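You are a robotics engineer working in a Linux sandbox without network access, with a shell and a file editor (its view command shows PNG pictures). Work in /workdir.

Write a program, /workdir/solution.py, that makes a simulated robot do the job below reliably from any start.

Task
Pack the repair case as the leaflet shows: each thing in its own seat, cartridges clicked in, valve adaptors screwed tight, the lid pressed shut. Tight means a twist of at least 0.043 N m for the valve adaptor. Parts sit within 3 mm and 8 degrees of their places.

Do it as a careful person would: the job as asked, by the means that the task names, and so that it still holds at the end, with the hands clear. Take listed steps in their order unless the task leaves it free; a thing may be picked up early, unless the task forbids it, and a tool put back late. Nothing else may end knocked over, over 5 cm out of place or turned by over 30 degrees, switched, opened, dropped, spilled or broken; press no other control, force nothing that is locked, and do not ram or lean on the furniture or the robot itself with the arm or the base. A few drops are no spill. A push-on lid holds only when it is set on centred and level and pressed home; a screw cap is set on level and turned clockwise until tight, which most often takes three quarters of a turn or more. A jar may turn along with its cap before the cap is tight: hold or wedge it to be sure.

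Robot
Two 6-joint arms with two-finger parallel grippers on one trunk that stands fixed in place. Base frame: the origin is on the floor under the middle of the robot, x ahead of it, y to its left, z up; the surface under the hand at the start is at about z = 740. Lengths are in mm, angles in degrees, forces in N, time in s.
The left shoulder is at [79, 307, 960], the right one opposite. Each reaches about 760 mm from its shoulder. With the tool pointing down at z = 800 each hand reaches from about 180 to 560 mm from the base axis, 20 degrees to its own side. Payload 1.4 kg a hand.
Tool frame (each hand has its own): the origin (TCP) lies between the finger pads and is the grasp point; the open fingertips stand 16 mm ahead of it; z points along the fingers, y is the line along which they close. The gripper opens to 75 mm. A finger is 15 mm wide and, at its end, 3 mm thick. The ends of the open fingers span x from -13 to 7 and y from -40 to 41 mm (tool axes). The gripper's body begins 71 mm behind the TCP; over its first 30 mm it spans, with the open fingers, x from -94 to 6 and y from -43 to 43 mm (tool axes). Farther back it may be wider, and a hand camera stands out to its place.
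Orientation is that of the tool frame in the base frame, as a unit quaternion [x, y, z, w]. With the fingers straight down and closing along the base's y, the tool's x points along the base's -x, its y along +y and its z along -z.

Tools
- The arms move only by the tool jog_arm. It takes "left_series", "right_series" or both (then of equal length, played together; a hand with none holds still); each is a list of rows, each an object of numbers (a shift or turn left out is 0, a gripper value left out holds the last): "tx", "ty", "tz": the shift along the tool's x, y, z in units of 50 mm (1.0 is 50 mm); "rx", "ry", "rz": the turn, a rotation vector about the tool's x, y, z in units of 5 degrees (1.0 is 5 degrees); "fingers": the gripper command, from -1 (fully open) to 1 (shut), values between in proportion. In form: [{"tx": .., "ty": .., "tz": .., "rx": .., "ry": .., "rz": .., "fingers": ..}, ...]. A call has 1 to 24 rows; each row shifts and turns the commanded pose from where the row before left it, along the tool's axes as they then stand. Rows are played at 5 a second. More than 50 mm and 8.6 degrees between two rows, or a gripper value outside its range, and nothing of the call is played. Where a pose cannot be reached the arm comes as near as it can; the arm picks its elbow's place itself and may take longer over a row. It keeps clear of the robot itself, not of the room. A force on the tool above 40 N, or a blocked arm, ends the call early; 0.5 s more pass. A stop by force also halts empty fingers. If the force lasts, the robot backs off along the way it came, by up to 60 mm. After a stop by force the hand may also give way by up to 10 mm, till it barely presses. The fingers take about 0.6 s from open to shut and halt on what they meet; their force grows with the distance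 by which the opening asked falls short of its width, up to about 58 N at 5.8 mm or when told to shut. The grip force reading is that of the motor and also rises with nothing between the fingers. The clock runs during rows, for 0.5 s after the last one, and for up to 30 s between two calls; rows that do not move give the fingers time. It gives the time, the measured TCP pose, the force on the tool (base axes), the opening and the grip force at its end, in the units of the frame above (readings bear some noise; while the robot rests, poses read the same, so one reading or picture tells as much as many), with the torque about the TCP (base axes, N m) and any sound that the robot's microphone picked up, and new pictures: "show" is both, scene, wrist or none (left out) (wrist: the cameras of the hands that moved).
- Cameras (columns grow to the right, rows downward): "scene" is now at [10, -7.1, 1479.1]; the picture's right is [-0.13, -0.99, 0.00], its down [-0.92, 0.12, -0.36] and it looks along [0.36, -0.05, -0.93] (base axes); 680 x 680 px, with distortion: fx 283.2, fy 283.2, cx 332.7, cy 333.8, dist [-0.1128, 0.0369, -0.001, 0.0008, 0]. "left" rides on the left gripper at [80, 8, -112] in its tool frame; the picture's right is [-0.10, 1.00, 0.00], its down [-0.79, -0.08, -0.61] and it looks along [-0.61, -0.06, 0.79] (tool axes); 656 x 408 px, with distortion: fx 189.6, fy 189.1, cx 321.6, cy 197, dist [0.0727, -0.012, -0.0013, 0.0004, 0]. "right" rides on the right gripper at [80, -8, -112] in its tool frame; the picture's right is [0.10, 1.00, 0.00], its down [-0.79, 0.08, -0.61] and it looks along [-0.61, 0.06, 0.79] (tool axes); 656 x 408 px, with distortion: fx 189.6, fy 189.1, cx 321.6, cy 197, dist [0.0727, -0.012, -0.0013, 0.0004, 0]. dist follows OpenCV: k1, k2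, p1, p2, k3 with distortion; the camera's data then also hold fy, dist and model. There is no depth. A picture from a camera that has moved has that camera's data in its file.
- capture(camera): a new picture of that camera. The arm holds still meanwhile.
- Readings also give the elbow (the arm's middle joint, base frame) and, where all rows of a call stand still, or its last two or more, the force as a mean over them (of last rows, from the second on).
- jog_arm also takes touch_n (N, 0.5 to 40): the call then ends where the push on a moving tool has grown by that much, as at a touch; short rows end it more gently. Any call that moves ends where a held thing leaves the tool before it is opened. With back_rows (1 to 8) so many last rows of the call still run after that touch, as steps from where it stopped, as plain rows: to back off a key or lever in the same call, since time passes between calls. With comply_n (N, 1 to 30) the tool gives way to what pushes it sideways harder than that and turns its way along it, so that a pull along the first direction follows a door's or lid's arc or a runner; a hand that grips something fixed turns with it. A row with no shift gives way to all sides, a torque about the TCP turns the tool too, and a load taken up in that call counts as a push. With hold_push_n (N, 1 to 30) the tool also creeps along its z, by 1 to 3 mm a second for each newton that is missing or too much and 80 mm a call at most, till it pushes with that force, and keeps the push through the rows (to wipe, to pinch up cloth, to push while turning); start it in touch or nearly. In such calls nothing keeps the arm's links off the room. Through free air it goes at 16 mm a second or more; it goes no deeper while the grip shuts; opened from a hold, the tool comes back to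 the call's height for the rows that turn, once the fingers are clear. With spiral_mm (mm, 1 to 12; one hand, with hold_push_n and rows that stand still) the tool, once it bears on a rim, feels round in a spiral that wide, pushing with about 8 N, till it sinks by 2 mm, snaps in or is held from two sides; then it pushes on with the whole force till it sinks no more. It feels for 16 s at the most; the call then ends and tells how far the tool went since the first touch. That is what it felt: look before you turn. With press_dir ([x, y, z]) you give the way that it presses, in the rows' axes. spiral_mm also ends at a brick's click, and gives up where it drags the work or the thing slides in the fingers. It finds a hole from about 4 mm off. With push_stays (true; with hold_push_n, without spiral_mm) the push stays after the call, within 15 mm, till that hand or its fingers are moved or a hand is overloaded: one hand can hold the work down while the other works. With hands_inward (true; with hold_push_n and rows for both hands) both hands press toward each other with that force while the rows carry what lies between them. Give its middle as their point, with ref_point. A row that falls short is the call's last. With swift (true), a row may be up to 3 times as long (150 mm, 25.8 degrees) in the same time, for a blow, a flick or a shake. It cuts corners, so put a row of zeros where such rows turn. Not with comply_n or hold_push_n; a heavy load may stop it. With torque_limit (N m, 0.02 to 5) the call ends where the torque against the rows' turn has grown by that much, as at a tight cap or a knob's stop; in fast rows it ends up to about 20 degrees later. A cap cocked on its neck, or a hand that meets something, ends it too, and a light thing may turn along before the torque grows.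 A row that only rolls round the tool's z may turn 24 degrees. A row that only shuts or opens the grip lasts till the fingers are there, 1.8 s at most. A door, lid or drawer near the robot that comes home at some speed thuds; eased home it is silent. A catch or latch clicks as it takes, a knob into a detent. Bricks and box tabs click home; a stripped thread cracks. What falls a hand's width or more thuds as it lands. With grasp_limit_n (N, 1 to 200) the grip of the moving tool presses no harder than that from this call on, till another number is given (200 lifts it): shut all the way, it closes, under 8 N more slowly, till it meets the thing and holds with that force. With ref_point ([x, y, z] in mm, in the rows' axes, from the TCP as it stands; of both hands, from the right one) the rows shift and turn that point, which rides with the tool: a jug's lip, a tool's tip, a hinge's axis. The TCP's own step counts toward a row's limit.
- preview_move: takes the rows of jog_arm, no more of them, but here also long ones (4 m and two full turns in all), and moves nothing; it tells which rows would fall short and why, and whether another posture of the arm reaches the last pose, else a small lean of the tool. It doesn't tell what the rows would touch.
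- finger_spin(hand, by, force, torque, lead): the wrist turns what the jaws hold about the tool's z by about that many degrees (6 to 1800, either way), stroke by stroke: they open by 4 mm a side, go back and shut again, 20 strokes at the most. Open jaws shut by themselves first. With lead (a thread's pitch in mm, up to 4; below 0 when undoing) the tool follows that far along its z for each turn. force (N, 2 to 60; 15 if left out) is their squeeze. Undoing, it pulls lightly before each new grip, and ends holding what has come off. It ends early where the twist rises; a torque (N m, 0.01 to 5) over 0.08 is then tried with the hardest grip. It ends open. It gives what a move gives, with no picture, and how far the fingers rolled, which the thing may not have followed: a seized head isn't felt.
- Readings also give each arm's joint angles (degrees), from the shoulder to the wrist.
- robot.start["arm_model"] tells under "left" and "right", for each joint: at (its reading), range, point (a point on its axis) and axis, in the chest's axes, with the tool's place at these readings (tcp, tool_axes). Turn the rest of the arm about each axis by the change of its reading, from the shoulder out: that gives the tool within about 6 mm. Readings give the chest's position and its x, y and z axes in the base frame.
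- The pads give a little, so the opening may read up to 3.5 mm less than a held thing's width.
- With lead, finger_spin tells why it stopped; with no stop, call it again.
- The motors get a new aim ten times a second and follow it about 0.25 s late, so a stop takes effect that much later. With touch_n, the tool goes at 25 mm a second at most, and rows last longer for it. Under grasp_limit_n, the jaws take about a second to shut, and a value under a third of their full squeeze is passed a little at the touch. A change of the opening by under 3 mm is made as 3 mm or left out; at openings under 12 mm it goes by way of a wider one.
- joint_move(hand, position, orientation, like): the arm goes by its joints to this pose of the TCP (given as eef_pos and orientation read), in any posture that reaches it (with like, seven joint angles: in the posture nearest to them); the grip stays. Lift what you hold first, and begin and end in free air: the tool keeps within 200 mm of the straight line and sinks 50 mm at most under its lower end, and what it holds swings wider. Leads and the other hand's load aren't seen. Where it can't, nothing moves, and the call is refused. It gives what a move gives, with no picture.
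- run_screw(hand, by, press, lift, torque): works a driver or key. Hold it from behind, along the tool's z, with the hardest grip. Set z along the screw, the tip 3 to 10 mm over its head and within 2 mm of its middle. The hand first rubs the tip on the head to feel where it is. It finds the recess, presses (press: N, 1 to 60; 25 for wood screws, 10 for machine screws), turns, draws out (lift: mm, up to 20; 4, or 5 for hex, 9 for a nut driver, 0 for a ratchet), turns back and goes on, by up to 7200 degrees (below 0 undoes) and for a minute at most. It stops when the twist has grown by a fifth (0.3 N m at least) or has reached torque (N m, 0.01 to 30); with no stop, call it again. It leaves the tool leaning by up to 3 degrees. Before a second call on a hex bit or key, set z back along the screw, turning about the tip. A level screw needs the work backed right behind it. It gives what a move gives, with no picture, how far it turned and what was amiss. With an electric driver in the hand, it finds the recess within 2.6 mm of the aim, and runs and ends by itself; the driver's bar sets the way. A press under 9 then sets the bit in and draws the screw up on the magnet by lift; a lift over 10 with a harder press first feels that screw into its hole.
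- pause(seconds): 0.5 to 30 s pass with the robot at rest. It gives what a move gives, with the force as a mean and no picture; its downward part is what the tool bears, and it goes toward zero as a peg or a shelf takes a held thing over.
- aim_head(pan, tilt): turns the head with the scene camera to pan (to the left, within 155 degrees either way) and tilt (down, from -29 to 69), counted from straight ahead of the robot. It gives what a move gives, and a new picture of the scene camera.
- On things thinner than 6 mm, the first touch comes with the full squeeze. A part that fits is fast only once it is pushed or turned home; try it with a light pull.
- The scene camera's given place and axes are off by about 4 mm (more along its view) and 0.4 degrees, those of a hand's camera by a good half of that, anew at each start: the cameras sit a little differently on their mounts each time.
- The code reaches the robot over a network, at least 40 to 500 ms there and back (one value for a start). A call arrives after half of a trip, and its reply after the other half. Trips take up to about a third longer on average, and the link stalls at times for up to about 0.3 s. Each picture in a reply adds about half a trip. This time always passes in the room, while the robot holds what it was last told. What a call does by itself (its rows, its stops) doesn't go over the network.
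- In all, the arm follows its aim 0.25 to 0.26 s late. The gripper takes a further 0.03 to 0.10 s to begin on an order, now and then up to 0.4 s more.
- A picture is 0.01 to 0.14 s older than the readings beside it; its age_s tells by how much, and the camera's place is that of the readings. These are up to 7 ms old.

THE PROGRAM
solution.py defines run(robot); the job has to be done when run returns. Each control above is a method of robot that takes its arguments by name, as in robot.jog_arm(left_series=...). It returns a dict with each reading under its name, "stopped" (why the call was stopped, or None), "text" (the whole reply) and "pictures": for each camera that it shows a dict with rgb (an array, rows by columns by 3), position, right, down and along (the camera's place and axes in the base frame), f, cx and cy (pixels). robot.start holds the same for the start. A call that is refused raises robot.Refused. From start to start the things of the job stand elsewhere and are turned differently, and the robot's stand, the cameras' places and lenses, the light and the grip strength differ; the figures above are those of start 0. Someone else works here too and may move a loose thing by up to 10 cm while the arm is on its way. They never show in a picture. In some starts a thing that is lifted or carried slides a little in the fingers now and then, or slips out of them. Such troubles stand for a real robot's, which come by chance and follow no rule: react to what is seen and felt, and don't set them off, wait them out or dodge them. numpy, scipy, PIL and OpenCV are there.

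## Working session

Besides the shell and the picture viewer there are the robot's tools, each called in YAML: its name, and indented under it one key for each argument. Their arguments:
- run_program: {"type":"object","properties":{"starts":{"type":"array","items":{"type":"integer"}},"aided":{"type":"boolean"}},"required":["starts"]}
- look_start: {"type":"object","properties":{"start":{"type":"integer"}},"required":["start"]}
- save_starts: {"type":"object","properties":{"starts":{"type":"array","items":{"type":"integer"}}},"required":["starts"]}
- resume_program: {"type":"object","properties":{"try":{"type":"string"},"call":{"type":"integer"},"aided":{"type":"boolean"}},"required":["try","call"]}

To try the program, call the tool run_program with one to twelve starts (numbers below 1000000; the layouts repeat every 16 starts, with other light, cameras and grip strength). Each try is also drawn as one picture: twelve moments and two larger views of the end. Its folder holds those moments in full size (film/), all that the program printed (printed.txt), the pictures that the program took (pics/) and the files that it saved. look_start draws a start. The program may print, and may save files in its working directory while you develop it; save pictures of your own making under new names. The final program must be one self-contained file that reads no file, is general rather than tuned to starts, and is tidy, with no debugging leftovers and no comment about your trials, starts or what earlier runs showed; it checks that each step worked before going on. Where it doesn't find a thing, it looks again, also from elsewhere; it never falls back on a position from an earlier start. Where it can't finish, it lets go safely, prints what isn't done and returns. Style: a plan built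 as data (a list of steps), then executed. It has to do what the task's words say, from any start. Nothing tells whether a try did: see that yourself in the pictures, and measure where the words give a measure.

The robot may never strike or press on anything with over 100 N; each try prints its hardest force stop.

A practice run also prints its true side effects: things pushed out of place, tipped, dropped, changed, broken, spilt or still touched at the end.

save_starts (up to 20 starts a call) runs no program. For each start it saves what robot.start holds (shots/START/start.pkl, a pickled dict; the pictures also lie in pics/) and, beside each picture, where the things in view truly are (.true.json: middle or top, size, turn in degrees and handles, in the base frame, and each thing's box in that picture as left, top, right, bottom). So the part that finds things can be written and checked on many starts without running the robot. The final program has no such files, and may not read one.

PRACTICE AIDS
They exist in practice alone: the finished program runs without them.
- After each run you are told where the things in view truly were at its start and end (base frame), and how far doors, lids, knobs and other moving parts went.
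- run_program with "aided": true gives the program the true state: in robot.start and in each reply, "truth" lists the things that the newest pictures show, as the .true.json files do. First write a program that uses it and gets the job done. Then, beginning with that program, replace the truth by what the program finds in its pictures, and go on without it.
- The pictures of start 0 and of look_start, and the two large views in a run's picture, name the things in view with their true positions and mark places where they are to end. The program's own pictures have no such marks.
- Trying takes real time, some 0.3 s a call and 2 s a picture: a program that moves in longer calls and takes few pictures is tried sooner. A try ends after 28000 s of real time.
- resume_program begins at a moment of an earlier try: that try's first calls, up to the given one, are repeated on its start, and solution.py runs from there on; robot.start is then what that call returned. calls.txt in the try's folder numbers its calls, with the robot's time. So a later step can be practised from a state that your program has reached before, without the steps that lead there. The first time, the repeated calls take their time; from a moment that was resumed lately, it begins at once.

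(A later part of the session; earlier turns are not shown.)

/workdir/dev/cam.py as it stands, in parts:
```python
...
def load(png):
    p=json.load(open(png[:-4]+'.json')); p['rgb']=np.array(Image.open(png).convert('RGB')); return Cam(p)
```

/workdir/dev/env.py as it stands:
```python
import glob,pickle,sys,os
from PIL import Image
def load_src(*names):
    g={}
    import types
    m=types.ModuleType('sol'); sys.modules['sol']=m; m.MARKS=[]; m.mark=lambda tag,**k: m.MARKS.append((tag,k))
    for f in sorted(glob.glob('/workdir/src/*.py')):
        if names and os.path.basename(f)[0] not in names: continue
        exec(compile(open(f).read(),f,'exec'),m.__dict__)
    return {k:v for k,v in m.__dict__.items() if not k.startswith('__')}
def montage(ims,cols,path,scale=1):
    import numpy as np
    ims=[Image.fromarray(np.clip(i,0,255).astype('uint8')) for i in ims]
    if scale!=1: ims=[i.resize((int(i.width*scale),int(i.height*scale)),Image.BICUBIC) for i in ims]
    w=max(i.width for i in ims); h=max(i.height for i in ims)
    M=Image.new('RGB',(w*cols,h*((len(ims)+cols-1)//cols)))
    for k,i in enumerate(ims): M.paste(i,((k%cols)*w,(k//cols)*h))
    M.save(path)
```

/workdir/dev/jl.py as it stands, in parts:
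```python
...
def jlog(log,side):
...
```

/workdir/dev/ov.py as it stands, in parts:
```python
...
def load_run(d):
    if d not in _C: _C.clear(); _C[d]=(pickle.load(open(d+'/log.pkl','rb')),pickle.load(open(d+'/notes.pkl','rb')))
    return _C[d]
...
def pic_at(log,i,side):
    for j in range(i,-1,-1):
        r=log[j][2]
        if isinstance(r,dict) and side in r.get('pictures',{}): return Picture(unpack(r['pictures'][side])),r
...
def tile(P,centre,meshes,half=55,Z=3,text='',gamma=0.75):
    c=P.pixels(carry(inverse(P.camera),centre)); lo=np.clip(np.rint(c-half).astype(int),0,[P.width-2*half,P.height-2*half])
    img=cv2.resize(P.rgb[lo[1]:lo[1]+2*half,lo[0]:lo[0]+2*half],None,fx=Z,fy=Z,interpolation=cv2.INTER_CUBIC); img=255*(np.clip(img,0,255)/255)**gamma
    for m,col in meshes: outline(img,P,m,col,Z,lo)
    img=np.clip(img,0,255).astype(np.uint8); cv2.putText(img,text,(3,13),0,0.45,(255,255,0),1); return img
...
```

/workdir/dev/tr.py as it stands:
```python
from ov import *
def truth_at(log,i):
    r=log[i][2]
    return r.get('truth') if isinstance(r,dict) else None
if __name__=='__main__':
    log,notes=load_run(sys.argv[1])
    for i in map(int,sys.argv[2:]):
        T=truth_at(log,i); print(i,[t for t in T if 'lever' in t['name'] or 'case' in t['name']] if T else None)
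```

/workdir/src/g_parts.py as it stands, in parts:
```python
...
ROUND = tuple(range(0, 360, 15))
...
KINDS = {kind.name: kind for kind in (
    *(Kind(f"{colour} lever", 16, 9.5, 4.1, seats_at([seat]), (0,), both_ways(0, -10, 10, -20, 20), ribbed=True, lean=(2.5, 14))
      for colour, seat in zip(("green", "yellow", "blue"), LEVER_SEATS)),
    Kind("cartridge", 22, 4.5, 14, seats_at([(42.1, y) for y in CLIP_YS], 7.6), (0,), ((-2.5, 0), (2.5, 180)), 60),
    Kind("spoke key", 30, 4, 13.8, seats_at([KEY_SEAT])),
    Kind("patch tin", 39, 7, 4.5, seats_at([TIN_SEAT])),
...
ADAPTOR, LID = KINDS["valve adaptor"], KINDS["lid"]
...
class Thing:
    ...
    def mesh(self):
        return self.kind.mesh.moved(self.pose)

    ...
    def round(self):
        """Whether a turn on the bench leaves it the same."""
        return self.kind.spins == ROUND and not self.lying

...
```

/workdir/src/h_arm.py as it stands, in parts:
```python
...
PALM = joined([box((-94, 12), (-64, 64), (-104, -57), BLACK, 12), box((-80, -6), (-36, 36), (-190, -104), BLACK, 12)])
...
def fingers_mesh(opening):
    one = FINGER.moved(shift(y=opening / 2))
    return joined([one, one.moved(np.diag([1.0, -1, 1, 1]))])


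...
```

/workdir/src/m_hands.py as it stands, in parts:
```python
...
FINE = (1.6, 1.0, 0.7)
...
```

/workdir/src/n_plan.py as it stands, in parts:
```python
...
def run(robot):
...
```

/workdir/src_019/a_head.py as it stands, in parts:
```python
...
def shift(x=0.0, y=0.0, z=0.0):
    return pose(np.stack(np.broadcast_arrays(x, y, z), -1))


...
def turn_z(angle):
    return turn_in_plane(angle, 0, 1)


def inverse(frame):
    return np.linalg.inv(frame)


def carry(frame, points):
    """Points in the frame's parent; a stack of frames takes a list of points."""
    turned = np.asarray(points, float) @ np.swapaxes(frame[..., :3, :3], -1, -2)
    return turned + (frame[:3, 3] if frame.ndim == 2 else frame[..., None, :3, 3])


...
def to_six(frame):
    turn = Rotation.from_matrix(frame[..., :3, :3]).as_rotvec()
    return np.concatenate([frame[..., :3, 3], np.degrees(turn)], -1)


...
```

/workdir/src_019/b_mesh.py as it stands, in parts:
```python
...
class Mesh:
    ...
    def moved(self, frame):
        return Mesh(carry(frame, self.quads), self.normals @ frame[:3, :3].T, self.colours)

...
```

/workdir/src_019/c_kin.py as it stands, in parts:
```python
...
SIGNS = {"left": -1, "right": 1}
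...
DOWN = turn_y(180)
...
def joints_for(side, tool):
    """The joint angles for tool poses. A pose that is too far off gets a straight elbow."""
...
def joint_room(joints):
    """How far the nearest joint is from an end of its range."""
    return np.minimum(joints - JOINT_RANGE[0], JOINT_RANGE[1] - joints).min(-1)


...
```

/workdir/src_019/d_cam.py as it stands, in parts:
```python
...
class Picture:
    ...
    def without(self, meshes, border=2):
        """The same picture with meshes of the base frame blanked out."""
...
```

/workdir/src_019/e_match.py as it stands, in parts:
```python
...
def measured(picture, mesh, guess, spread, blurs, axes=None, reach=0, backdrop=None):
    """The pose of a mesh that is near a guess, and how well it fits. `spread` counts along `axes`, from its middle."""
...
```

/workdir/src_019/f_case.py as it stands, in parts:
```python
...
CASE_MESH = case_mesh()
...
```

```bash
cd /workdir/dev; cat jl.py; python3 jl.py ../runs/020_start3 587 605 | cut -c1-170; for s in 6 8 12; do echo "== $s"; python3 show.py ../runs/020_start$s -q adaptor | sed 's/opening=13.7 //g; s/stopped=None //g; s/by=//g' | cut -c1-1500; done
```

```text
# joint log: per call, aims (relative to previous reading) and achieved change
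from env import *
import numpy as np
globals().update(load_src())
np.set_printoptions(linewidth=220,suppress=True,precision=2)
def jlog(log,side):
    r0=log[0][2]; q=read_joints(side,r0); aim=tool_pose(side,q); out=[]
    for i,(name,k,r) in enumerate(log[1:],1):
        if not isinstance(r,dict) or side+'_eef_pos' not in r: continue
        q1=read_joints(side,r); A=[]
        if name=='joint_move' and k['hand']==side: aim=pose(k['position'],Rotation.from_quat(k['orientation']).as_matrix())
        for row in k.get(side+'_series',[]) if name=='jog_arm' else []:
            aim=aim@from_six(np.rint(np.array([row.get(n,0) for n in('tx','ty','tz','rx','ry','rz')])*500)/[10,10,10,100,100,100]); A.append(joints_for(side,aim))
        if A: out.append((i,q,np.array(A),q1,r))
        q=q1
    return out
def g(v): return ' '.join(f'{x:5.2f}' for x in v)
if __name__=='__main__':
    log=pickle.load(open(sys.argv[1]+'/log.pkl','rb')); a,b=int(sys.argv[2]),int(sys.argv[3])
    for side in SIGNS:
        for i,q,A,q1,r in jlog(log,side):
            if a<=i<=b:
                D=A-q; pk=D[np.abs(D).argmax(0),range(6)]
                print(i,side[0],len(A),'pk',g(pk),'|end',g(D[-1]),'|got',g(q1-q),'| z %.1f'%r[side+'_eef_pos'][2], ('q '+str(q.round(0)) if i==a else ''))
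587 l 1 pk -0.08  0.20 -0.30  0.24 -0.09 -0.05 |end -0.08  0.20 -0.30  0.24 -0.09 -0.05 |got  0.04  0.00  0.00  0.00 -0.08  0.00 | z 771.2 q [  42.   33.  114.   36.   90
588 l 8 pk -0.13 -3.62 -1.81  3.62 -0.01 -0.07 |end -0.12 -2.03 -0.72  2.76 -0.01 -0.05 |got -0.03 -1.96 -0.77  2.42  0.01 -0.01 | z 784.9 
589 l 24 pk -7.72 -6.67 -3.69  8.11  0.99 116.01 |end -7.72 -6.67 -1.63  4.67  0.99 116.01 |got -7.08 -5.25 -2.09  5.34  0.40 114.30 | z 822.5 
590 l 23 pk -6.69  5.08  3.07 -8.42  0.64 98.73 |end -6.19  3.87  2.36 -7.44 -0.24 97.91 |got -5.98  3.90  2.01 -6.50 -0.11 98.11 | z 793.4 
591 l 1 pk -0.21 -0.03  0.35 -0.93 -0.13 -0.20 |end -0.21 -0.03  0.35 -0.93 -0.13 -0.20 |got  0.00  0.00  0.00  0.00  0.00  0.00 | z 793.4 
592 l 2 pk -0.22 -0.05  0.38 -2.28 -0.14 -0.21 |end -0.22 -0.05  0.38 -0.41 -0.14 -0.21 |got  0.02 -0.08  0.06 -0.25  0.09 -0.01 | z 793.7 
593 l 2 pk -0.24  0.04  0.32 -1.79 -0.23 -0.20 |end -0.24  0.04  0.32 -0.23 -0.23 -0.20 |got  0.00  0.00  0.00  0.00  0.00  0.00 | z 793.7 
594 l 2 pk -0.25  0.04  0.32 -2.05 -0.23 -0.20 |end -0.24  0.04  0.32 -0.23 -0.23 -0.20 |got -0.00  0.02 -0.01 -0.12 -0.01  0.00 | z 793.6 
595 l 7 pk -0.24  4.99  0.33 -0.11 -0.22 -0.21 |end -0.23  3.79  0.32 -0.11 -0.21 -0.20 |got -0.18  1.38 -0.67  0.76 -0.50  0.01 | z 788.0 
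596 l 2 pk -0.06  5.68  0.99 -0.87  0.29 -0.22 |end -0.06  2.84  0.98 -0.87  0.29 -0.21 |got  0.04  0.14 -0.14  0.14 -0.22 -0.01 | z 787.8 
597 l 2 pk -0.10  5.80  1.14 -1.02  0.51 -0.21 |end -0.10  2.75  1.14 -1.02  0.51 -0.20 |got -0.03  0.05 -0.06  0.08 -0.09  0.01 | z 787.8 
598 l 2 pk -0.07  6.03  1.20 -1.10  0.60 -0.22 |end -0.07  2.74  1.19 -1.08  0.60 -0.21 |got -0.22  0.13 -0.11  0.08 -0.29 -0.10 | z 787.6 
599 l 2 pk  0.16  6.29  1.29 -1.17  0.89 -0.11 |end  0.15  2.73  1.29 -1.16  0.89 -0.11 |got  0.01  0.18 -0.31  0.39 -0.10  0.00 | z 787.6 
600 l 2 pk  0.14  6.51  1.59 -1.55  0.99 -0.12 |end  0.14  2.72  1.59 -1.54  0.99 -0.11 |got  0.01 -0.00  0.01  0.01 -0.00 -0.00 | z 787.6 
601 l 2 pk  0.14  6.75  1.59 -1.57  1.00 -0.12 |end  0.14  2.72  1.58 -1.55  1.00 -0.11 |got -0.02  0.08 -0.07  0.03 -0.09 -0.01 | z 787.5 
602 l 2 pk  0.16  6.94  1.67 -1.60  1.09 -0.11 |end  0.16  2.68  1.67 -1.60  1.09 -0.10 |got -0.02  0.22 -0.39  0.41  0.02 -0.10 | z 787.5 
603 l 2 pk  0.18  7.20  2.06 -2.02  1.07 -0.01 |end  0.18  2.69  2.03 -2.01  1.07 -0.01 |got -0.04  0.09 -0.14  0.19 -0.04 -0.00 | z 787.5 
604 l 4 pk  0.23  2.60  2.17 -2.20  1.10 -0.01 |end  0.23  2.60  2.17 -2.20  1.10 -0.01 |got -0.06 -0.23  0.43  0.72 -0.68 -0.30 | z 787.9 
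605 l 1 pk  0.28  2.83  1.75 -2.93  1.78  0.30 |end  0.28  2.83  1.75 -2.93  1.78  0.30 |got -0.01 -0.06  0.06 -0.65  0.21  0.01 | z 787.8 
== 6

begin532 kind=screw on valve adaptor 1 | plan532 kind=valve adaptor cost=20 side=right tilt=30 | plan548 kind=valve adaptor cost=1.8 side=left direct tilt=.0 | sunk575 elbow=64 lean=.3 gaps=-3.8 -3.7 off=-.2 .4 1.0 -.0 .4 -.7 | twist577 45 roll=-44 tips=15.7 opening=13.6 drift=.2 -1.0 -.1 moment=4.0 | height581 z=14.4 score=77 | closed587 opening=13.6 off=.6 .9 1.3 | twist588 60 roll=-59 tips=17.5 opening=13.6 drift=-1.1 -.6 -.1 moment=-1.0 | height592 z=14.4 score=70 | closed595 opening=13.6 off=-.4 .4 -1.4 | twist596 60 roll=-59 tips=14.8 opening=13.6 drift=.2 -.3 -.2 moment=-3.0 | height600 z=14.1 score=75 | closed606 opening=13.6 off=.1 1.1 -1.7 | twist607 60 roll=-59 tips=13.8 opening=13.6 drift=-.1 -1.0 -.5 moment=.0 | height611 z=14.0 score=76 | closed616 opening=13.6 off=-.1 .8 .8 | twist617 60 roll=-59 tips=16.4 opening=13.6 drift=.0 -.1 -.3 moment=.0 | height621 z=14.0 score=74 | closed626 opening=13.6 off=.1 -.3 -1.4 | twist627 60 roll=-59 tips=14.4 opening=13.6 drift=-1.1 -1.0 -.1 moment=-1.0 | height631 z=13.8 score=76 | closed641 opening=13.6 off=.4 .3 -.4 | twist642 60 roll=-59 tips=15.3 opening=13.6 drift=-.8 -.7 -.2 moment=-5.0 | height646 z=13.4 score=77 | closed652 opening=13.6 off=-.2 -.0 .1 | twist653 60 roll=-59 tips=15.6 opening=13.6 drift=.1 -.4 .0 moment=.0 | height657 z=13.2 score=83 | closed659 opening=13.6 off=.5 .3 -1.1 | twist660 60 roll=-59 tips=14.0 opening=14.0 drift=-.3 .8 -.1 moment=2.0 | height664 z=13.5 score=76 | closed671 opening=13.6 of
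== 8

begin506 kind=screw on valve adaptor 1 | plan506 kind=valve adaptor cost=18.6 side=right tilt=45 | plan524 kind=valve adaptor cost=1.3 side=right direct tilt=.0 | held547 0.22/0.39@1 | sunk547 elbow=119 lean=.9 gaps=-3.9 -3.8 off=.1 -.9 .9 .0 .2 -.2 | sunk559 elbow=118 lean=2.9 gaps=-4.1 -4.1 off=.2 -.4 .6 .1 .0 -.0 | twist562 180 roll=162 tips=15.1 drift=-.9 .2 -.8 moment=7.0 | height567 z=8.1 score=59 | closed585 opening=6.7 off=2.6 -1.2 9.2 | trouble585 why=the fingers missed the valve adaptor on its stud | follow590 score=.9 change=-.5 -4.5 .0 -.0 .0 -.3 | height594 z=10.7 score=65 | closed604 opening=13.9 off=-.5 .3 .4 | twist606 225 roll=207 tips=12.1 opening=13.9 drift=-1.8 1.2 -1.0 moment=9.0 | height611 z=9.7 score=57 | closed622 off=.7 .3 .5 | twist624 225 roll=209 tips=12.7 drift=-1.0 .4 -.8 moment=5.0 | height629 z=8.7 score=65 | closed640 off=.0 .2 .2 | twist642 225 roll=209 tips=12.4 drift=-1.3 .3 -.8 moment=5.0 | height647 z=7.4 score=47 | closed657 opening=13.9 off=-.2 .2 1.1 | twist659 225 roll=209 tips=13.3 opening=13.9 drift=-1.4 .6 -.8 moment=9.0 | height664 z=9.0 score=65 | closed674 opening=13.9 off=-.1 -.7 .1 | twist676 225 roll=209 tips=12.1 drift=-1.7 1.2 -.9 moment=4.0 | height681 z=7.3 score=42 | closed693 off=.0 -.1 .9 | twist695 225 roll=209 tips=13.1 drift=-1.1 .9 -.8 moment=8.0 | height700 z=8.6 score=62 | closed711 opening=.0 off=4.6 -.4 15.2 | trouble711 why=the fingers missed the valve adaptor on its stud | follow716 score=.9 change=-.1 -3.5 
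== 12

begin727 kind=screw on valve adaptor 1 | plan727 kind=valve adaptor cost=19.2 side=right tilt=45 | plan750 kind=valve adaptor cost=1.3 side=right direct tilt=.0 | held781 0.30/0.53@1 | sunk781 elbow=116 lean=1.4 gaps=-4.6 -4.5 off=-.3 -.5 .1 -.4 -.1 -.0 | sunk799 elbow=115 lean=2.5 gaps=-4.4 -4.3 off=-.1 -.7 .3 -.1 -.2 -.6 | twist802 180 roll=163 tips=14.9 opening=13.4 drift=-.4 -1.2 -.9 moment=9.0 | height807 z=11.9 score=51 | closed817 off=-.4 -1.0 -.5 | twist819 225 roll=210 tips=12.3 drift=-.3 -.8 -1.0 moment=7.0 | height824 z=10.5 score=49 | closed842 opening=6.7 off=2.7 -1.9 8.1 | trouble842 why=the fingers missed the valve adaptor on its stud | follow847 score=.9 change=-1.4 -8.8 -.0 -.0 .0 .8 | height874 z=7.0 score=65 | closed892 off=-.5 -.9 -1.6 | twist894 225 roll=210 tips=10.6 drift=.3 -.8 -.8 moment=7.0 | height899 z=10.9 score=69 | closed909 opening=14.0 off=1.0 -.8 .1 | twist911 225 roll=210 tips=12.0 drift=-.2 -1.2 -1.1 moment=6.0 | height916 z=9.7 score=49 | closed926 off=-.6 -.8 -.7 | twist928 225 roll=210 tips=11.1 drift=-.7 .4 -1.2 moment=8.0 | height933 z=9.2 score=60 | closed944 off=1.0 -.5 .0 | twist946 225 roll=211 tips=12.0 drift=-.1 -1.4 -1.0 moment=6.0 | height951 z=8.8 score=51 | closed961 off=-.6 -.9 -.9 | twist963 225 roll=210 tips=11.2 drift=-.5 .3 -.9 moment=3.0 | height968 z=8.8 score=57 | closed978 off=-.2 -.3 -.0 | twist980 225 roll=210 tips=11.9 drift=-.3 .1 -.9 moment=3.0 | height985 z=8.9 score=68 | closed995 off=-1.0 -.4 -.5 | twist997 2
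```

```bash
cd /workdir/dev; cat ov.py; python3 - <<'E'
from tr import *
for s in (3,6,8,12):
    log,notes=load_run(f'../runs/020_start{s}')
    out=[];tot=0
    for t,i,k in notes:
        if t=='twist': tot+=abs(k['roll']); out.append(f"T{tot:.0f}"+('' if k['stopped']=='None' else k['stopped'][:90]))
        if t=='height':
            T=truth_at(log,i) or []
            out.append(f"{i}:{k['z']:.1f}"+''.join(f"({x['centre'][2]-750:.1f})" for x in T if 'adaptor' in x['name'] and x['centre'][2]>755))
    print(s,' '.join(out)[:1000])
E
```

```text
from env import *
import numpy as np, cv2
np.set_printoptions(linewidth=220,suppress=True,precision=1)
globals().update(load_src())
_C={}
def load_run(d):
    if d not in _C: _C.clear(); _C[d]=(pickle.load(open(d+'/log.pkl','rb')),pickle.load(open(d+'/notes.pkl','rb')))
    return _C[d]
def unpack(d): return {**d,'rgb':cv2.imdecode(np.frombuffer(d['rgb'],np.uint8),1)[...,::-1]} if isinstance(d['rgb'],bytes) else d
def pic_at(log,i,side):
    for j in range(i,-1,-1):
        r=log[j][2]
        if isinstance(r,dict) and side in r.get('pictures',{}): return Picture(unpack(r['pictures'][side])),r
def outline(img,P,mesh,col,Z,lo):
    Q=object.__new__(Picture); vars(Q).update(vars(P)); Q.matrix=P.matrix.copy(); Q.matrix[:2]*=Z; Q.matrix[:2,2]+=(Z-1)/2-np.array(lo)*Z; Q.height,Q.width=img.shape[:2]
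    d=draw(Q,mesh.moved(inverse(P.camera)),2,1)
    if d is None: return
    g=(d.colour.sum(2)/3+200*d.cover).astype(np.float32); e=(np.abs(cv2.Sobel(g,-1,1,0,ksize=1))+np.abs(cv2.Sobel(g,-1,0,1,ksize=1)))>22
    e=e&(d.cover>0.5)
    img[d.window][e]=0.4*img[d.window][e]+0.6*np.array(col)
def tile(P,centre,meshes,half=55,Z=3,text='',gamma=0.75):
    c=P.pixels(carry(inverse(P.camera),centre)); lo=np.clip(np.rint(c-half).astype(int),0,[P.width-2*half,P.height-2*half])
    img=cv2.resize(P.rgb[lo[1]:lo[1]+2*half,lo[0]:lo[0]+2*half],None,fx=Z,fy=Z,interpolation=cv2.INTER_CUBIC); img=255*(np.clip(img,0,255)/255)**gamma
    for m,col in meshes: outline(img,P,m,col,Z,lo)
    img=np.clip(img,0,255).astype(np.uint8); cv2.putText(img,text,(3,13),0,0.45,(255,255,0),1); return img
def tiles(d,ids,case=False,half=55,Z=3,raw=False):
    log,notes=load_run(d); out=[]
    for t,i,k in notes:
        if i in ids and 'camera' in k:
            P,r=pic_at(log,i,k['side']); P.camera=k['camera']; K=KINDS[k['kind']]
            ms=[(K.mesh.moved(k['found']),(255,0,255))]+([(CASE_MESH.moved(k['case']),(0,255,255))] if case and 'case' in k else [])
            c=carry(k['found'],K.centre)
            if raw: out.append(tile(P,c,[],half,Z,f"{t}{i}"))
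            out.append(tile(P,c,ms,half,Z,f"{t}{i} {k['score']:.2f}"))
    return out
if __name__=='__main__':
    a=sys.argv; ids=[int(x) for x in a[2:] if x.isdigit()]
    montage(tiles(a[1],ids,'case' in a,raw='raw' in a),4,'/workdir/v/ov.png')
3 T179 574:12.6 T391 591:11.8 633:9.8 T602 646:11.2
6 T44 581:14.4 T103 592:14.4 T162 600:14.1 T221 611:14.0 T279 621:14.0 T338 631:13.8 T397 646:13.4 T456 657:13.2 T515 664:13.5 T574 676:12.9 T633 687:13.3 T692 703:12.8 T751 710:13.0 T811 721:12.6 T870 730:12.7 T929 744:12.4 T987 755:12.2 T1046 767:11.9 T1106 777:12.3 T1165 785:11.8 T1224 798:12.0 T1283 809:11.6 T1342 818:11.6 T1401 826:11.5 T1460 839:11.6 T1519 851:11.6 T1578 865:10.8 T1637 874:10.6 T1696 881:10.8 T1755 890:10.6 T1814 900:10.2 T1887
8 T162 567:8.1 594:10.7 T369 611:9.7 T578 629:8.7 T787 647:7.4 T996 664:9.0 T1205 681:7.3 T1414 700:8.6
12 T163 807:11.9 T372 824:10.5 874:7.0 T582 899:10.9 T792 916:9.7 T1002 933:9.2 T1213 951:8.8 T1423 968:8.8 T1633 985:8.9 T1843 1002:8.2 T2053 1016:8.1 T2059stopped in row 3 (right hand): the torque grew by the amount asked; the commanded pose is  1037:7.8
```

```bash
cd /workdir/dev; python3 show.py ../runs/020_start12 -q adaptor | grep -o "twist1027.*\|twist102[0-9].*" | cut -c1-900; cat > b1.py <<'E'
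from ov import *
def T(run,i,tag,raw=False,half=55,Z=4):
    log,notes=load_run('../runs/'+run)
    k=next(k for t,j,k in notes if j==i and t==tag)
    P,r=pic_at(log,i,k['side']); P.camera=k['camera']; K=KINDS[k['kind']]
    case=k.get('case')
    if case is None and tag=='height':
        case=None
    ms=[] if raw else [(K.mesh.moved(k['found']),(255,0,255))]+([(CASE_MESH.moved(case),(0,255,255))] if case is not None else [])
    return tile(P,carry(k['found'],K.centre),ms,half,Z,f'{run[4:]} {tag}{i}')
if __name__=='__main__':
    montage([T('020_start12',933,'height',1,40,4),T('020_start12',933,'height',0,40,4),T('020_start6',830-4,'height',1,40,4),T('020_start6',826,'height',0,40,4),
    T('020_start12',300,'held',1,80,2),T('020_start12',300,'held',0,80,2),T('020_start12',224,'load',1,80,2),T('020_start12',224,'load',0,80,2)],4,'/workdir/v/ov.png')
E
python3 b1.py; python3 show.py ../runs/020_start12 yellow | cut -c1-900
```

```text
begin206 kind=lay in yellow lever | plan206 kind=yellow lever cost=1.6 side=left direct tilt=.0 | thing209 0.88 [8.9 .7 -5.3 .0 .0 -.0] | touch213 rise=4.9 elbow=114 lean=1.1 finely | thing214 0.83 [.0 .1 .4 -.0 .0 .2] | shut221 opening=7.0 off=-2.5 .6 tips=7.1 | load224 0.90 [-.3 -.7 .5 -.1 .4 -.3] | trial224 how=.0 .0 .0 .0 | held227 0.74 | over227 gap=14.3 change=.0 2.2 .0 -6.1 7.6 -1.5 lean=2.5 rough | held233 0.78 | over233 gap=10.1 change=.0 1.4 .0 -.0 -1.4 .1 lean=.5 | held236 0.78 | over236 gap=9.9 change=.0 1.4 .0 .1 -.3 .1 lean=.5 | held243 0.77 | sunk243 elbow=60 lean=.3 gaps=-1.6 -.6 off=.9 1.6 3.0 -.2 -.5 -.1 | OUT244 why=s not go into its seat | trial244 how=.0 .0 .0 .0 | held246 0.73 | over246 gap=12.5 change=.0 1.8 .0 -.7 .4 .1 lean=.3 | held248 0.75 | over248 gap=12.2 change=.0 1.8 .0 .2 .1 .2 lean=.4 | held250 0.72 | sunk250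 elbow=60 lean=.2 gaps=-1.7 -1.4 off=.1 1.6 2.
```

View /workdir/v/ov.png

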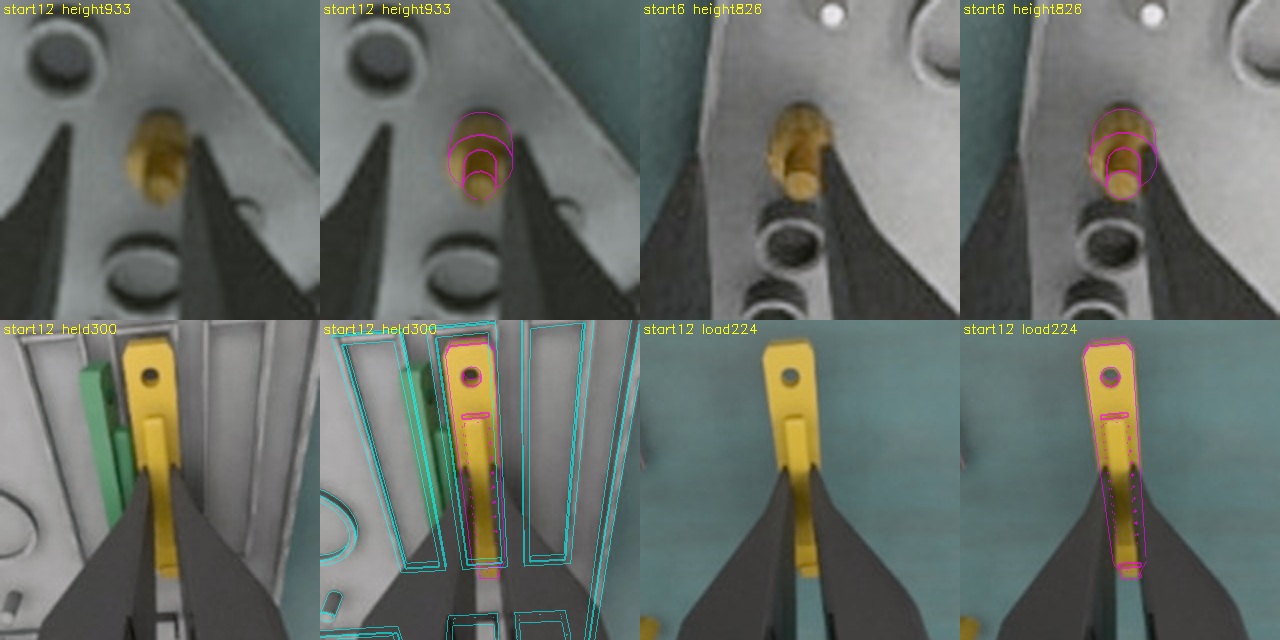

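```bash
cd /workdir/dev; python3 show.py ../runs/020_start12 -q adaptor | grep -o "twist101[0-9].*" | cut -c1-1000; python3 - <<'E'
from tr import *
log,notes=load_run('../runs/020_start12')
for i in range(1026,1034):
    n,a,r=log[i]
    if r['stopped']: print(i,r['text'][:900])
for i in range(146,160): print(i,log[i][0],len(log[i][1].get('left_series',[])),log[i][2]['left_width'],log[i][2]['left_grip_force'],log[i][2]['left_eef_pos'],str(log[i][2]['stopped'])[:100])
E
python3 jl.py ../runs/020_start3 161 168 | cut -c1-150;  python3 jl.py ../runs/020_start3 292 300 | cut -c1-150
```

```text
twist1011 by=225 roll=210 stopped=None tips=10.6 opening=13.7 drift=-.1 -.0 -1.4 moment=13.0 | height1016 z=8.1 score=55 | closed1030 opening=13.7 off=-.2 -1.3 -.5 | twist1031 by=225 roll=5.7 stopped=stopped in row 3 (right hand): the torque grew by the amount asked; the commanded pose is now the measured one tips=12.2 opening=13.7 drift=.8 -.2 -.2 moment=-17.0 | height1037 z=7.8 score=77 | closed1047 opening=.0 off=4.2 -2.5 14.3 | trouble1047 why=the fingers missed the valve adaptor on its stud | follow1052 score=.9 change=-.7 -9.3 .0 -.0 .0 .6 | 
1031 time_s: 2036.0
left_eef_pos: [165.2, 502.1, 1016.3]
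left_orientation: [-0.41, 0.911, -0.006, -0.041]
left_ft_force: [0.0, -0.2, -0.8]
left_moment: [-0.01, 0.04, 0.03]
left_width: 0.3
left_grip_force: 0.0
left_joint angles: [-59.0, 3.9, 0.0, 93.3, 87.1, 92.1, -10.4]
left_elbow: [80.0, 332.0, 1223.0]
right_eef_pos: [364.8, -207.3, 768.1]
right_orientation: [0.895, -0.446, -0.015, 0.003]
right_ft_force: [3.0, 2.4, 1.5]
right_moment: [0.11, -0.05, -0.17]
right_width: 13.7
right_grip_force: 25.8
right_joint angles: [24.1, 27.2, 0.0, 123.9, 30.3, 88.9, -103.0]
right_elbow: [188.9, -242.0, 1195.1]
right joints allow a turn about the tool's z of: [230.0, -10.0]
chest position: [-0.0, 0.0, 960.0]
chest axes: [[1.0, 0.0, 0.0001], [0.0, 1.0, 0.0], [-0.0001, 0.0, 1.0]]
head pan, tilt: [0.0, 60.0]
stopped in row 3 (right hand): the torque grew by the amount asked; the commanded pose is now the measur
146 jog_arm 10 7.0 38.3 [364.3, 8.7, 789.6] None
147 jog_arm 11 7.0 37.8 [365.3, -0.6, 791.9] None
148 jog_arm 1 7.0 37.4 [365.3, -0.6, 792.0] None
149 jog_arm 2 0.0 0.0 [367.6, 1.4, 793.0] stopped in row 2 (left hand): the held thing left the tool; the commanded pose is now the measured o
150 jog_arm 2 0.0 0.1 [366.8, 0.9, 792.7] None
151 jog_arm 2 0.0 0.0 [367.0, 1.0, 792.7] None
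152 jog_arm 2 0.0 0.0 [367.8, 1.1, 792.8] None
153 jog_arm 2 0.0 0.1 [366.2, -0.3, 792.3] None
154 jog_arm 2 0.0 0.1 [367.3, 0.8, 792.7] None
155 jog_arm 1 0.0 0.0 [367.3, 0.8, 792.7] None
156 jog_arm 15 0.0 0.0 [367.1, 0.7, 838.1] None
157 joint_move 0 0.0 0.1 [367.4, 1.1, 838.1] None
158 jog_arm 19 0.0 0.0 [498.3, 276.4, 791.9] None
159 jog_arm 1 10.1 0.1 [498.3, 276.5, 791.9] None
161 l 1 pk  0.03 -0.11 -0.07 -0.54 -0.25 -0.82 |end  0.03 -0.11 -0.07 -0.54 -0.25 -0.82 |got -0.01 -0.01 -0.01 -0.00  0.00 -0.00 | z 788.6 q [ 54.  43
162 l 2 pk  0.04 -0.10 -0.07 -3.12 -0.25 -4.11 |end  0.04 -0.10 -0.04 -0.73 -0.25 -1.48 |got -0.02 -0.03  0.08 -1.16  0.01 -1.90 | z 790.5 
163 l 2 pk  0.05 -0.06 -0.13  1.96 -0.27  2.07 |end  0.05 -0.06 -0.13  0.33 -0.27  0.40 |got -0.00  0.03 -0.05  0.18  0.00  0.50 | z 790.2 
164 l 2 pk  0.05 -0.09 -0.08  1.65 -0.28 -0.10 |end  0.05 -0.09 -0.08  0.22 -0.28 -0.10 |got -0.00  0.01  0.01  0.41  0.00  0.00 | z 789.5 
165 l 2 pk  0.06 -0.11 -0.09 -1.71 -0.27 -0.10 |end  0.06 -0.10 -0.09 -0.20 -0.27 -0.10 |got -0.05 -0.00 -0.02 -0.01 -0.01  0.00 | z 789.6 
166 l 2 pk  0.11 -0.10 -0.09 -1.85 -1.42 -0.10 |end  0.11 -0.09 -0.08 -0.17 -0.15 -0.10 |got -0.02  0.03 -0.05  0.03 -0.19  0.00 | z 789.5 
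167 l 2 pk  0.14 -0.14 -0.02 -1.99  0.04 -0.10 |end  0.14 -0.13 -0.02 -0.12  0.04 -0.10 |got  0.14 -0.02  0.03 -0.04  0.08 -0.00 | z 789.6 
168 l 2 pk -0.01 -0.10 -0.07 -1.77  2.00 -0.10 |end -0.01 -0.10 -0.07 -0.13  0.33 -0.10 |got -0.06  0.03 -0.08  0.01  0.22 -0.00 | z 789.8 
292 l 1 pk  0.05 -0.24  0.04 -0.73 -0.04 -0.07 |end  0.05 -0.24  0.04 -0.73 -0.04 -0.07 |got -0.01 -0.01 -0.00 -0.00  0.00 -0.00 | z 786.0 q [ 48.  38
293 l 2 pk  0.06 -0.25  0.08 -3.09 -1.75 -0.07 |end  0.06 -0.23  0.05 -0.69 -0.26 -0.07 |got  0.11 -0.02  0.00 -0.52 -0.10 -0.00 | z 786.9 
294 l 2 pk -0.06 -0.23  0.07 -1.55  1.58 -0.07 |end -0.06 -0.23  0.07 -0.15  0.18 -0.07 |got -0.11  0.03 -0.01  0.01  0.09 -0.10 | z 786.8 
295 l 2 pk  0.06 -0.24  0.07 -1.93 -1.74  0.03 |end  0.06 -0.24  0.06 -0.18 -0.26  0.03 |got -0.09 -0.01 -0.01 -0.01 -0.11  0.00 | z 787.0 
296 l 2 pk  0.14 -0.24  0.08 -2.21 -2.06  0.03 |end  0.14 -0.23  0.08 -0.20 -0.38  0.03 |got  0.07 -0.01  0.00  0.01 -0.30  0.00 | z 787.3 
297 l 2 pk  0.07 -0.22  0.09 -2.43  1.56  0.03 |end  0.07 -0.21  0.08 -0.19  0.18  0.03 |got  0.05  0.02 -0.01 -0.31  0.10 -0.00 | z 787.6 
298 l 2 pk  0.02 -0.24  0.09  1.87  1.64  0.03 |end  0.02 -0.24  0.08  0.17  0.21  0.03 |got -0.12 -0.04  0.02  0.30  0.10 -0.00 | z 787.2 
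299 l 2 pk  0.15 -0.20  0.08 -1.97 -1.78  0.03 |end  0.15 -0.19  0.05 -0.21 -0.27  0.03 |got  0.01  0.01  0.02 -0.09 -0.21  0.00 | z 787.3 
300 l 2 pk  0.13 -0.21  0.06 -1.71 -0.07  0.03 |end  0.13 -0.21  0.05 -0.15 -0.07  0.02 |got  0.01 -0.01 -0.00  0.00  0.03  0.09 | z 787.4 
```

```bash
cd /workdir/dev; python3 - <<'E'
from b1 import *
import glob,re
montage([T('020_start3',699,'load',0,70,3),T('020_start3',714,'held',0,70,3),T('020_start3',820,'held',0,70,3),
  T('020_start12',1084,'load',0,70,3),T('020_start12',1260,'held',0,70,3),T('020_start12',1265,'held',0,70,3)],3,'/workdir/v/ov.png')
for d in sorted(glob.glob('../runs/0[12]*')):
    try: log=pickle.load(open(d+'/log.pkl','rb'))
    except Exception: continue
    ev=[];held=0;n=0
    for i,e in enumerate(log[1:],1):
        r=e[2] if isinstance(e[2],dict) else None
        if not r or 'stopped' not in r: continue
        if r['stopped'] and 'left the tool' in str(r['stopped']): ev.append((i,round(r['time_s'])))
    if len(log)>300: print(d[8:],len(log),ev)
E
```

```text
019_start0 1285 []
019_start2 2195 [(1310, 3371), (1664, 4325), (1744, 4576)]
019_start4 2309 []
019_start5 1671 [(968, 2172)]
020_start12 1689 [(149, 345)]
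020_start3 831 []
020_start6 1146 []
020_start8 879 []
```

View /workdir/v/ov.png

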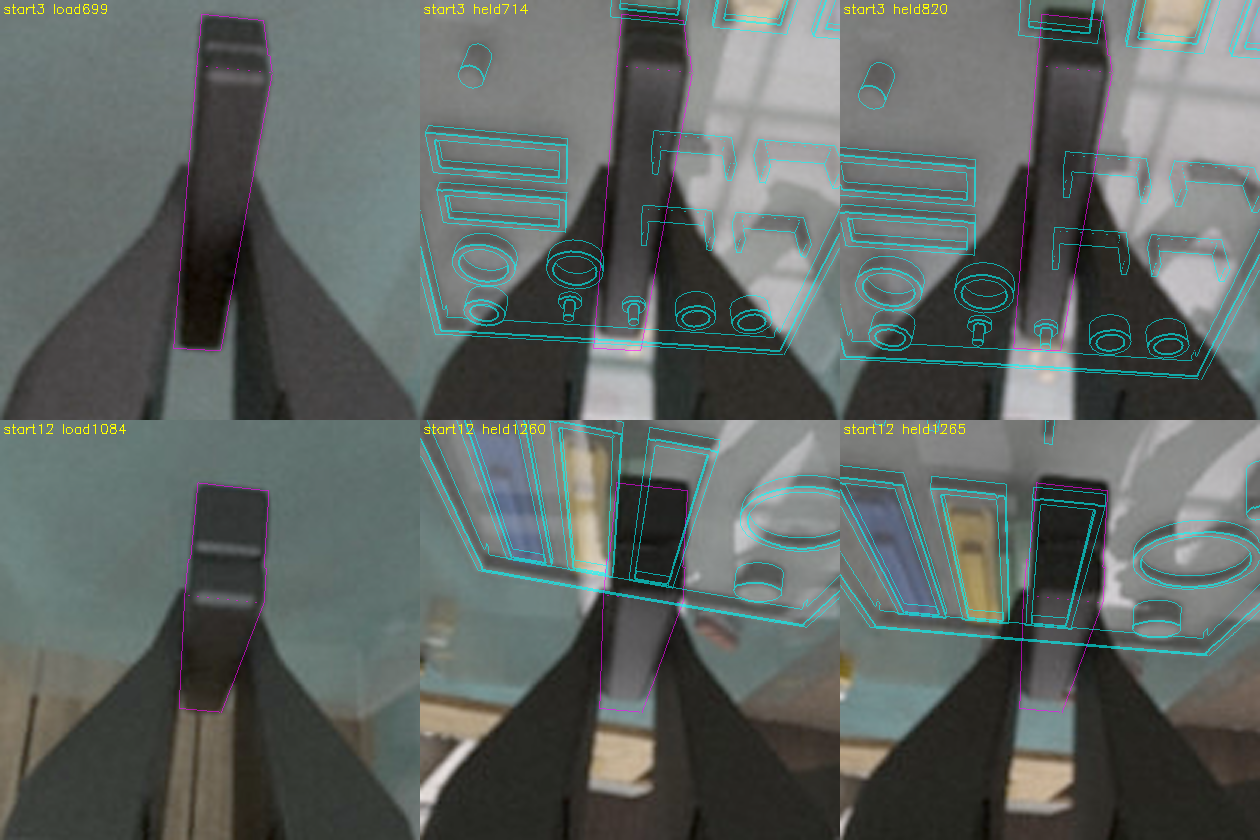

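```bash
cd /workdir/dev; python3 - <<'E'
from tr import *
ims=[]
for run,ids,side in (('020_start8',(102,132),'right'),('020_start6',(147,149),'left')):
    log,notes=load_run('../runs/'+run)
    for i in ids:
        P,r=pic_at(log,i,side); ims.append(np.clip(P.rgb,0,255).astype('u1'))
    a,b=(90,136) if '8' in run else (140,218)
    for t,i,k in notes:
        if a<=i<=b and t=='case':
            c=[x for x in truth_at(log,i) or [] if 'case' in x['name']]
            print(i,'%.2f'%k['score'],k['change'][[0,1,2,5]],(c[0]['centre'][:2],c[0]['yaw']) if c else '', np.array(log[i][2][side+'_eef_pos']),log[i][2][side+'_width'])
montage(ims,2,'/workdir/v/ov.png')
E
sed -n '/^def painter/,/^def [a-z]*(/p' ../src/d_cam.py
```

```text
91 0.86 [-0.2 -1.6 -0.9  0.2] ([436.0, -111.0], -106.0) [ 371.3 -237.1  783.8] 14.3
102 0.32 [ 2.7 -5.  -0.7 -2.7] ([411.0, -81.0], -110.0) [ 320.8 -199.3  764.5] 2.1
126 0.67 [ 2.9  0.8  1.2 -0.4] ([411.0, -80.0], -110.0) [ 368.7 -206.6  784.1] 15.1
132 0.33 [-5.6  1.4 -5.9  1.1] ([390.0, -48.0], -124.0) [ 303.3 -161.3  765.4] 2.1
140 0.90 [-1.2  0.7  2.  -0.1] ([431.0, 4.0], -1.0) [339.   79.5 784.5] 15.4
147 0.91 [ 10.5 -17.3  -0.5  -2.3] ([425.0, 53.0], -4.0) [326.8 144.5 768.2] 2.1
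149 0.90 [ 14.2 -15.2  -1.7  -2.7] ([414.0, 128.0], -4.0) [316.6 221.5 767.3] 2.1
154 0.86 [ 0.7 -2.  -0.2 -0.5] ([414.0, 129.0], -4.0) [270.8  85.3 786.1] 15.0
159 0.85 [  8.6 -12.9   0.1  -2.9] ([414.0, 129.0], -4.0) [262.3  96.8 766.3] 2.1
164 0.86 [ 0.7 -2.  -0.1 -0.2] ([414.0, 129.0], -4.0) [272.3  85.  787.1] 15.0
171 0.85 [  7.6 -12.6  -0.1  -2.9] ([413.0, 129.0], -5.0) [261.6  96.6 765.7] 2.1
176 0.86 [ 1.1 -2.   0.3 -0.3] ([413.0, 129.0], -5.0) [270.9  85.3 786.8] 15.0
181 0.85 [  7.9 -11.6  -0.   -3. ] ([413.0, 129.0], -5.0) [261.7  98.1 766. ] 2.1
210 0.89 [-2.   1.4  0.1 -0. ] ([413.0, 129.0], -5.0) [335.2 215.  786.9] 15.0
216 0.90 [  1.7 -11.3  -0.2  -2.6] ([415.0, 162.0], -7.0) [325.3 261.1 766.1] 2.1
def painter(mesh, backdrop=None, flat=False):
    """A function that paints the mesh, as bright as the real thing, on a backdrop or on the blurred ground round it."""
    def paint(picture, view, margin):
        drawing = draw(picture, mesh.moved(view), margin)
        if drawing is None:
            return None
        real, visible = picture.rgb[drawing.window], ~picture.hidden[drawing.window]
        around = ((grown(drawing.cover, 2) == 0) & visible).astype(np.float32)
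        ground = smoothed(real, around + 1e-3, 4)
        if backdrop is not None:
            ground *= backdrop[drawing.window] / (smoothed(backdrop[drawing.window], around + 1e-3, 4) + 1)
        solid = (drawing.cover > 0.9) & visible
        if solid.any() and flat:
            drawing.colour = drawing.cover[..., None] * np.median(real[solid], 0)
        elif solid.any():
            drawing.colour *= np.clip(np.median(real[solid].sum(1) / drawing.colour[solid].sum(1)), 0.45, 1.5)
        drawing.colour = drawing.colour + (1 - drawing.cover[..., None]) * ground
        drawing.glare = solid & (real.min(2) > np.maximum(1.5 * drawing.colour.min(2) + 25, 1.15 * ground.min(2)))
        return drawing
    return paint
```

View /workdir/v/ov.png

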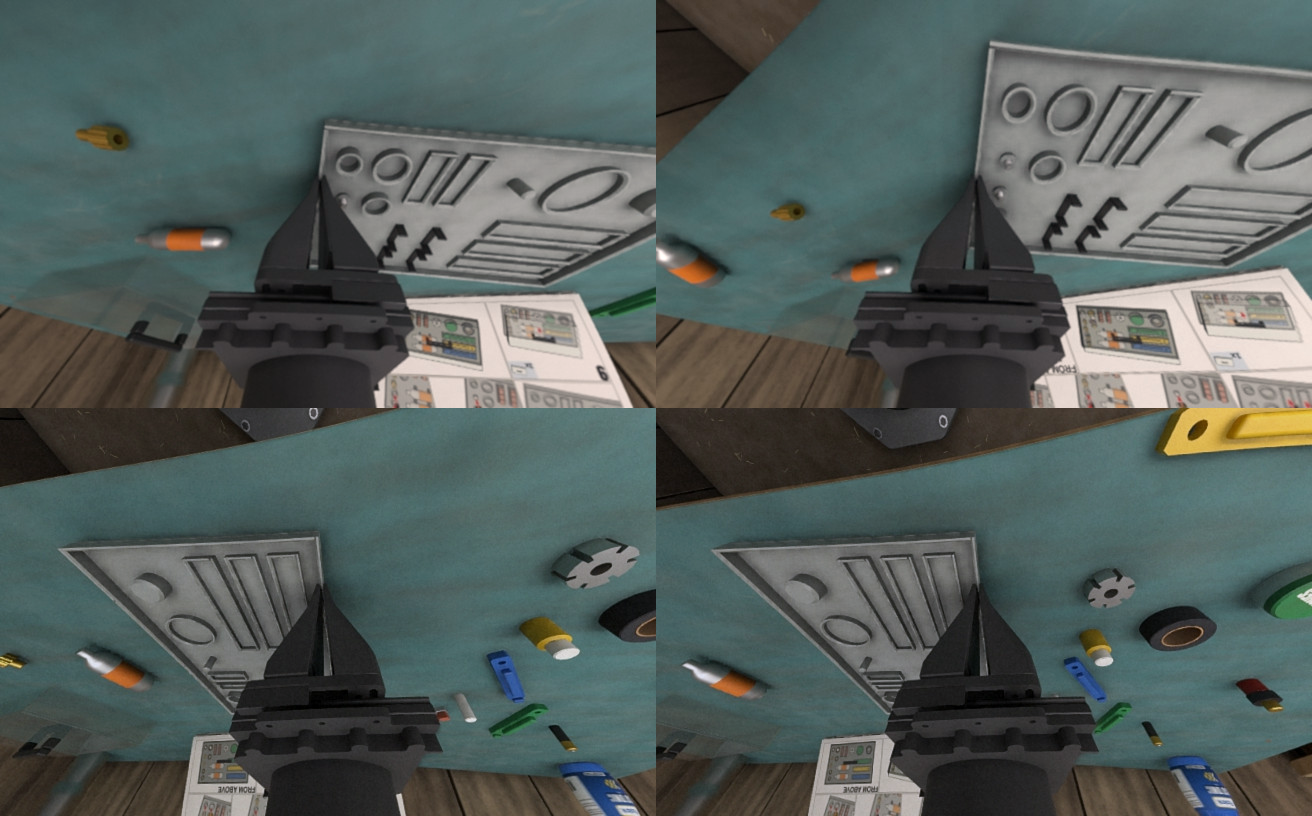

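```bash
cd /workdir/dev; python3 - <<'E'
from ov import *
for r in range(420,530,15):
    tools=shift(60+r,300,740+31)@turn_z(np.array(ROUND))@DOWN
    j=joints_for('left',tools); jh=joints_for('left',shift(z=42)@tools)
    print(r,[int(((j[:,2]>e)&(joint_room(j)>5)&(joint_room(jh)>1)).sum()) for e in (40,30,22)], j[:,2].max().round(),j[:,2].min().round())
# lid re-measure
for run,ids in (('020_start3',None),('020_start12',None),('020_start8',None),('020_start6',None)):
    log,notes=load_run('../runs/'+run); out=[]
    ld=[(i,k) for t,i,k in notes if t=='load' and k['kind']=='lid'][0]
    H=[(i,k) for t,i,k in notes if t=='held' and k['kind']=='lid' and i>ld[0]][:40:5]
    for i,k in H:
        P,r=pic_at(log,i,k['side']); P.camera=k['camera']; tool=k['camera']@inverse(ld[1]['camera'])@ld[1]['tool']
        P=P.without([p.moved(tool) for p in (PALM,fingers_mesh(13.7))],1)
        g=k['found']; f,s=measured(P,LID.mesh,g,[1.5,.3,3,.2,1,.2],FINE,g[:3,:3])
        out.append('%d %.2f %s'%(i,s,to_six(inverse(g)@f)[[0,1,2,4,5]]))
    print(run,' | '.join(out))
E
```

```text
420 [15, 15, 15] 105.0 74.0
435 [15, 15, 15] 101.0 67.0
450 [15, 15, 15] 96.0 59.0
465 [15, 15, 15] 91.0 49.0
480 [12, 15, 15] 85.0 36.0
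495 [8, 10, 10] 79.0 14.0
510 [4, 6, 6] 73.0 14.0
525 [2, 4, 4] 66.0 14.0
020_start3 704 0.89 [-0.3 -0.4 -4.9 -0.1  0. ] | 723 0.86 [ 2.3  0.7 -3.6 -1.   0.3] | 751 0.88 [ 1.1 -0.3 -3.7 -1.2  0.2] | 785 0.87 [ 1.1 -0.3 -3.5 -1.2 -0. ] | 813 0.88 [ 1.  -0.3 -3.6 -1.2  0.1]
020_start12 1088 0.91 [-0.1  0.1 -2.9  0.4 -0.1] | 1134 0.88 [ 0.5 -0.2 -2.7  0.1  0.1] | 1180 0.89 [ 1.3 -0.1 -2.7 -0.2  0.2] | 1212 0.83 [ 0.9  0.9 -1.9  0.4  0.3] | 1246 0.87 [-1.8  0.1  1.2  3.8  0.1] | 1268 0.88 [ 1.3  0.1 -0.6  0.2  0.1] | 1305 0.85 [-0.  -0.2 -2.  -0.2  0.1] | 1332 0.90 [ 1.9 -0.1 -1.5 -1.1  0.1]
020_start8 738 0.91 [ 1.1  0.2 -0.7 -0.2 -0.2] | 766 0.90 [ 0.9 -0.  -0.3 -0.5 -0.1] | 784 0.91 [ 1.8  1.  -0.2 -0.2 -0.3] | 813 0.91 [ 0.8 -0.  -0.4 -0.3  0.1] | 838 0.92 [ 0.9  0.1 -0.3 -0.5 -0.2] | 855 0.90 [ 0.5 -0.  -0.1 -0.2 -0. ]
020_start6 934 0.93 [-0.2  0.  -1.7 -0.7  0. ] | 958 0.93 [-0.4  0.1 -2.6 -0.8  0. ] | 993 0.93 [-2.  -1.1 -2.9 -0.7  0.1] | 1035 0.93 [-0.  -0.1 -1.8 -0.9  0.2] | 1067 0.93 [-0.1 -0.  -1.7 -0.6 -0.1] | 1100 0.93 [-0.  -0.  -1.7 -0.7  0.1]
```

```bash
cd /workdir/dev; python3 - <<'E'
from jl import *
R=[]
for s in (3,6,8,12):
    log=pickle.load(open(f'../runs/020_start{s}/log.pkl','rb'))
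    for side in SIGNS:
        for i,q,A,q1,r in jlog(log,side):
            if len(A)>=8 and not r['stopped'] and np.abs(A[-2]-A[-3]).max()<.03 and np.abs(A[-3]-A[-4]).max()<.03 and np.abs(A[-5]-A[-4]).max()>.03 and r[side+'_eef_pos'][2]>778:
                w=np.sign(A[-2]-A[-1])*(np.abs(A[-2]-A[-1])>.2); v=np.abs(A[-4]-A[-8])/4
                R.append([w,(q1-A[-1])*w,v])
R=np.array(R); print(len(R))
for j in range(6):
    o=[]
    for w in (1,-1):
        for lo,hi in ((0,.15),(.15,.4),(.4,1),(1,9)):
            m=(R[:,0,j]==w)&(R[:,2,j]>=lo)&(R[:,2,j]<hi)
            o.append(f'{np.mean(R[m,1,j]):5.2f}±{np.std(R[m,1,j]):.2f}({m.sum():3d})' if m.sum()>3 else ' '*15)
        o.append('|')
    print(j+1,' '.join(o))
E
```

```text
771
1  0.01±0.12( 41) -0.00±0.18( 36) -0.01±0.08( 38) -0.03±0.19( 95) | -0.23±1.67( 73) -0.06±0.11( 16)  0.02±0.12( 27)  0.03±0.21(110) |
2  0.15±0.36( 23)  0.37±0.46( 42)  0.23±0.42(143)  0.14±0.32(148) |  0.49±2.25( 54) -0.07±1.10(161)  0.04±0.36( 53)  0.16±0.28( 55) |
3  0.11±0.32( 16)  0.10±0.57( 21)  0.08±0.50( 98)  0.09±0.43(159) | -0.04±0.31(135) -0.32±2.25( 98) -0.12±0.51( 53)  0.13±0.67( 56) |
4  0.50±0.54( 38) -0.01±1.24(193) -0.16±0.98(153)  0.16±0.62( 75) | -0.25±0.47( 16)  0.01±0.40( 34) -0.26±0.66( 45) -0.15±0.47(205) |
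5  0.06±0.63(120) -0.20±0.51( 48) -0.01±0.17( 47) -0.24±0.23( 21) | -0.00±0.39( 80)  0.01±0.50( 23) -0.28±0.22( 62) -0.27±0.23( 13) |
6  0.17±0.26( 54)  0.09±0.19( 38)  0.07±0.17( 47)  0.04±0.40(103) |  2.28±16.96(115) -0.13±0.19( 21)  0.08±0.17( 20) -0.03±0.27( 82) |
```

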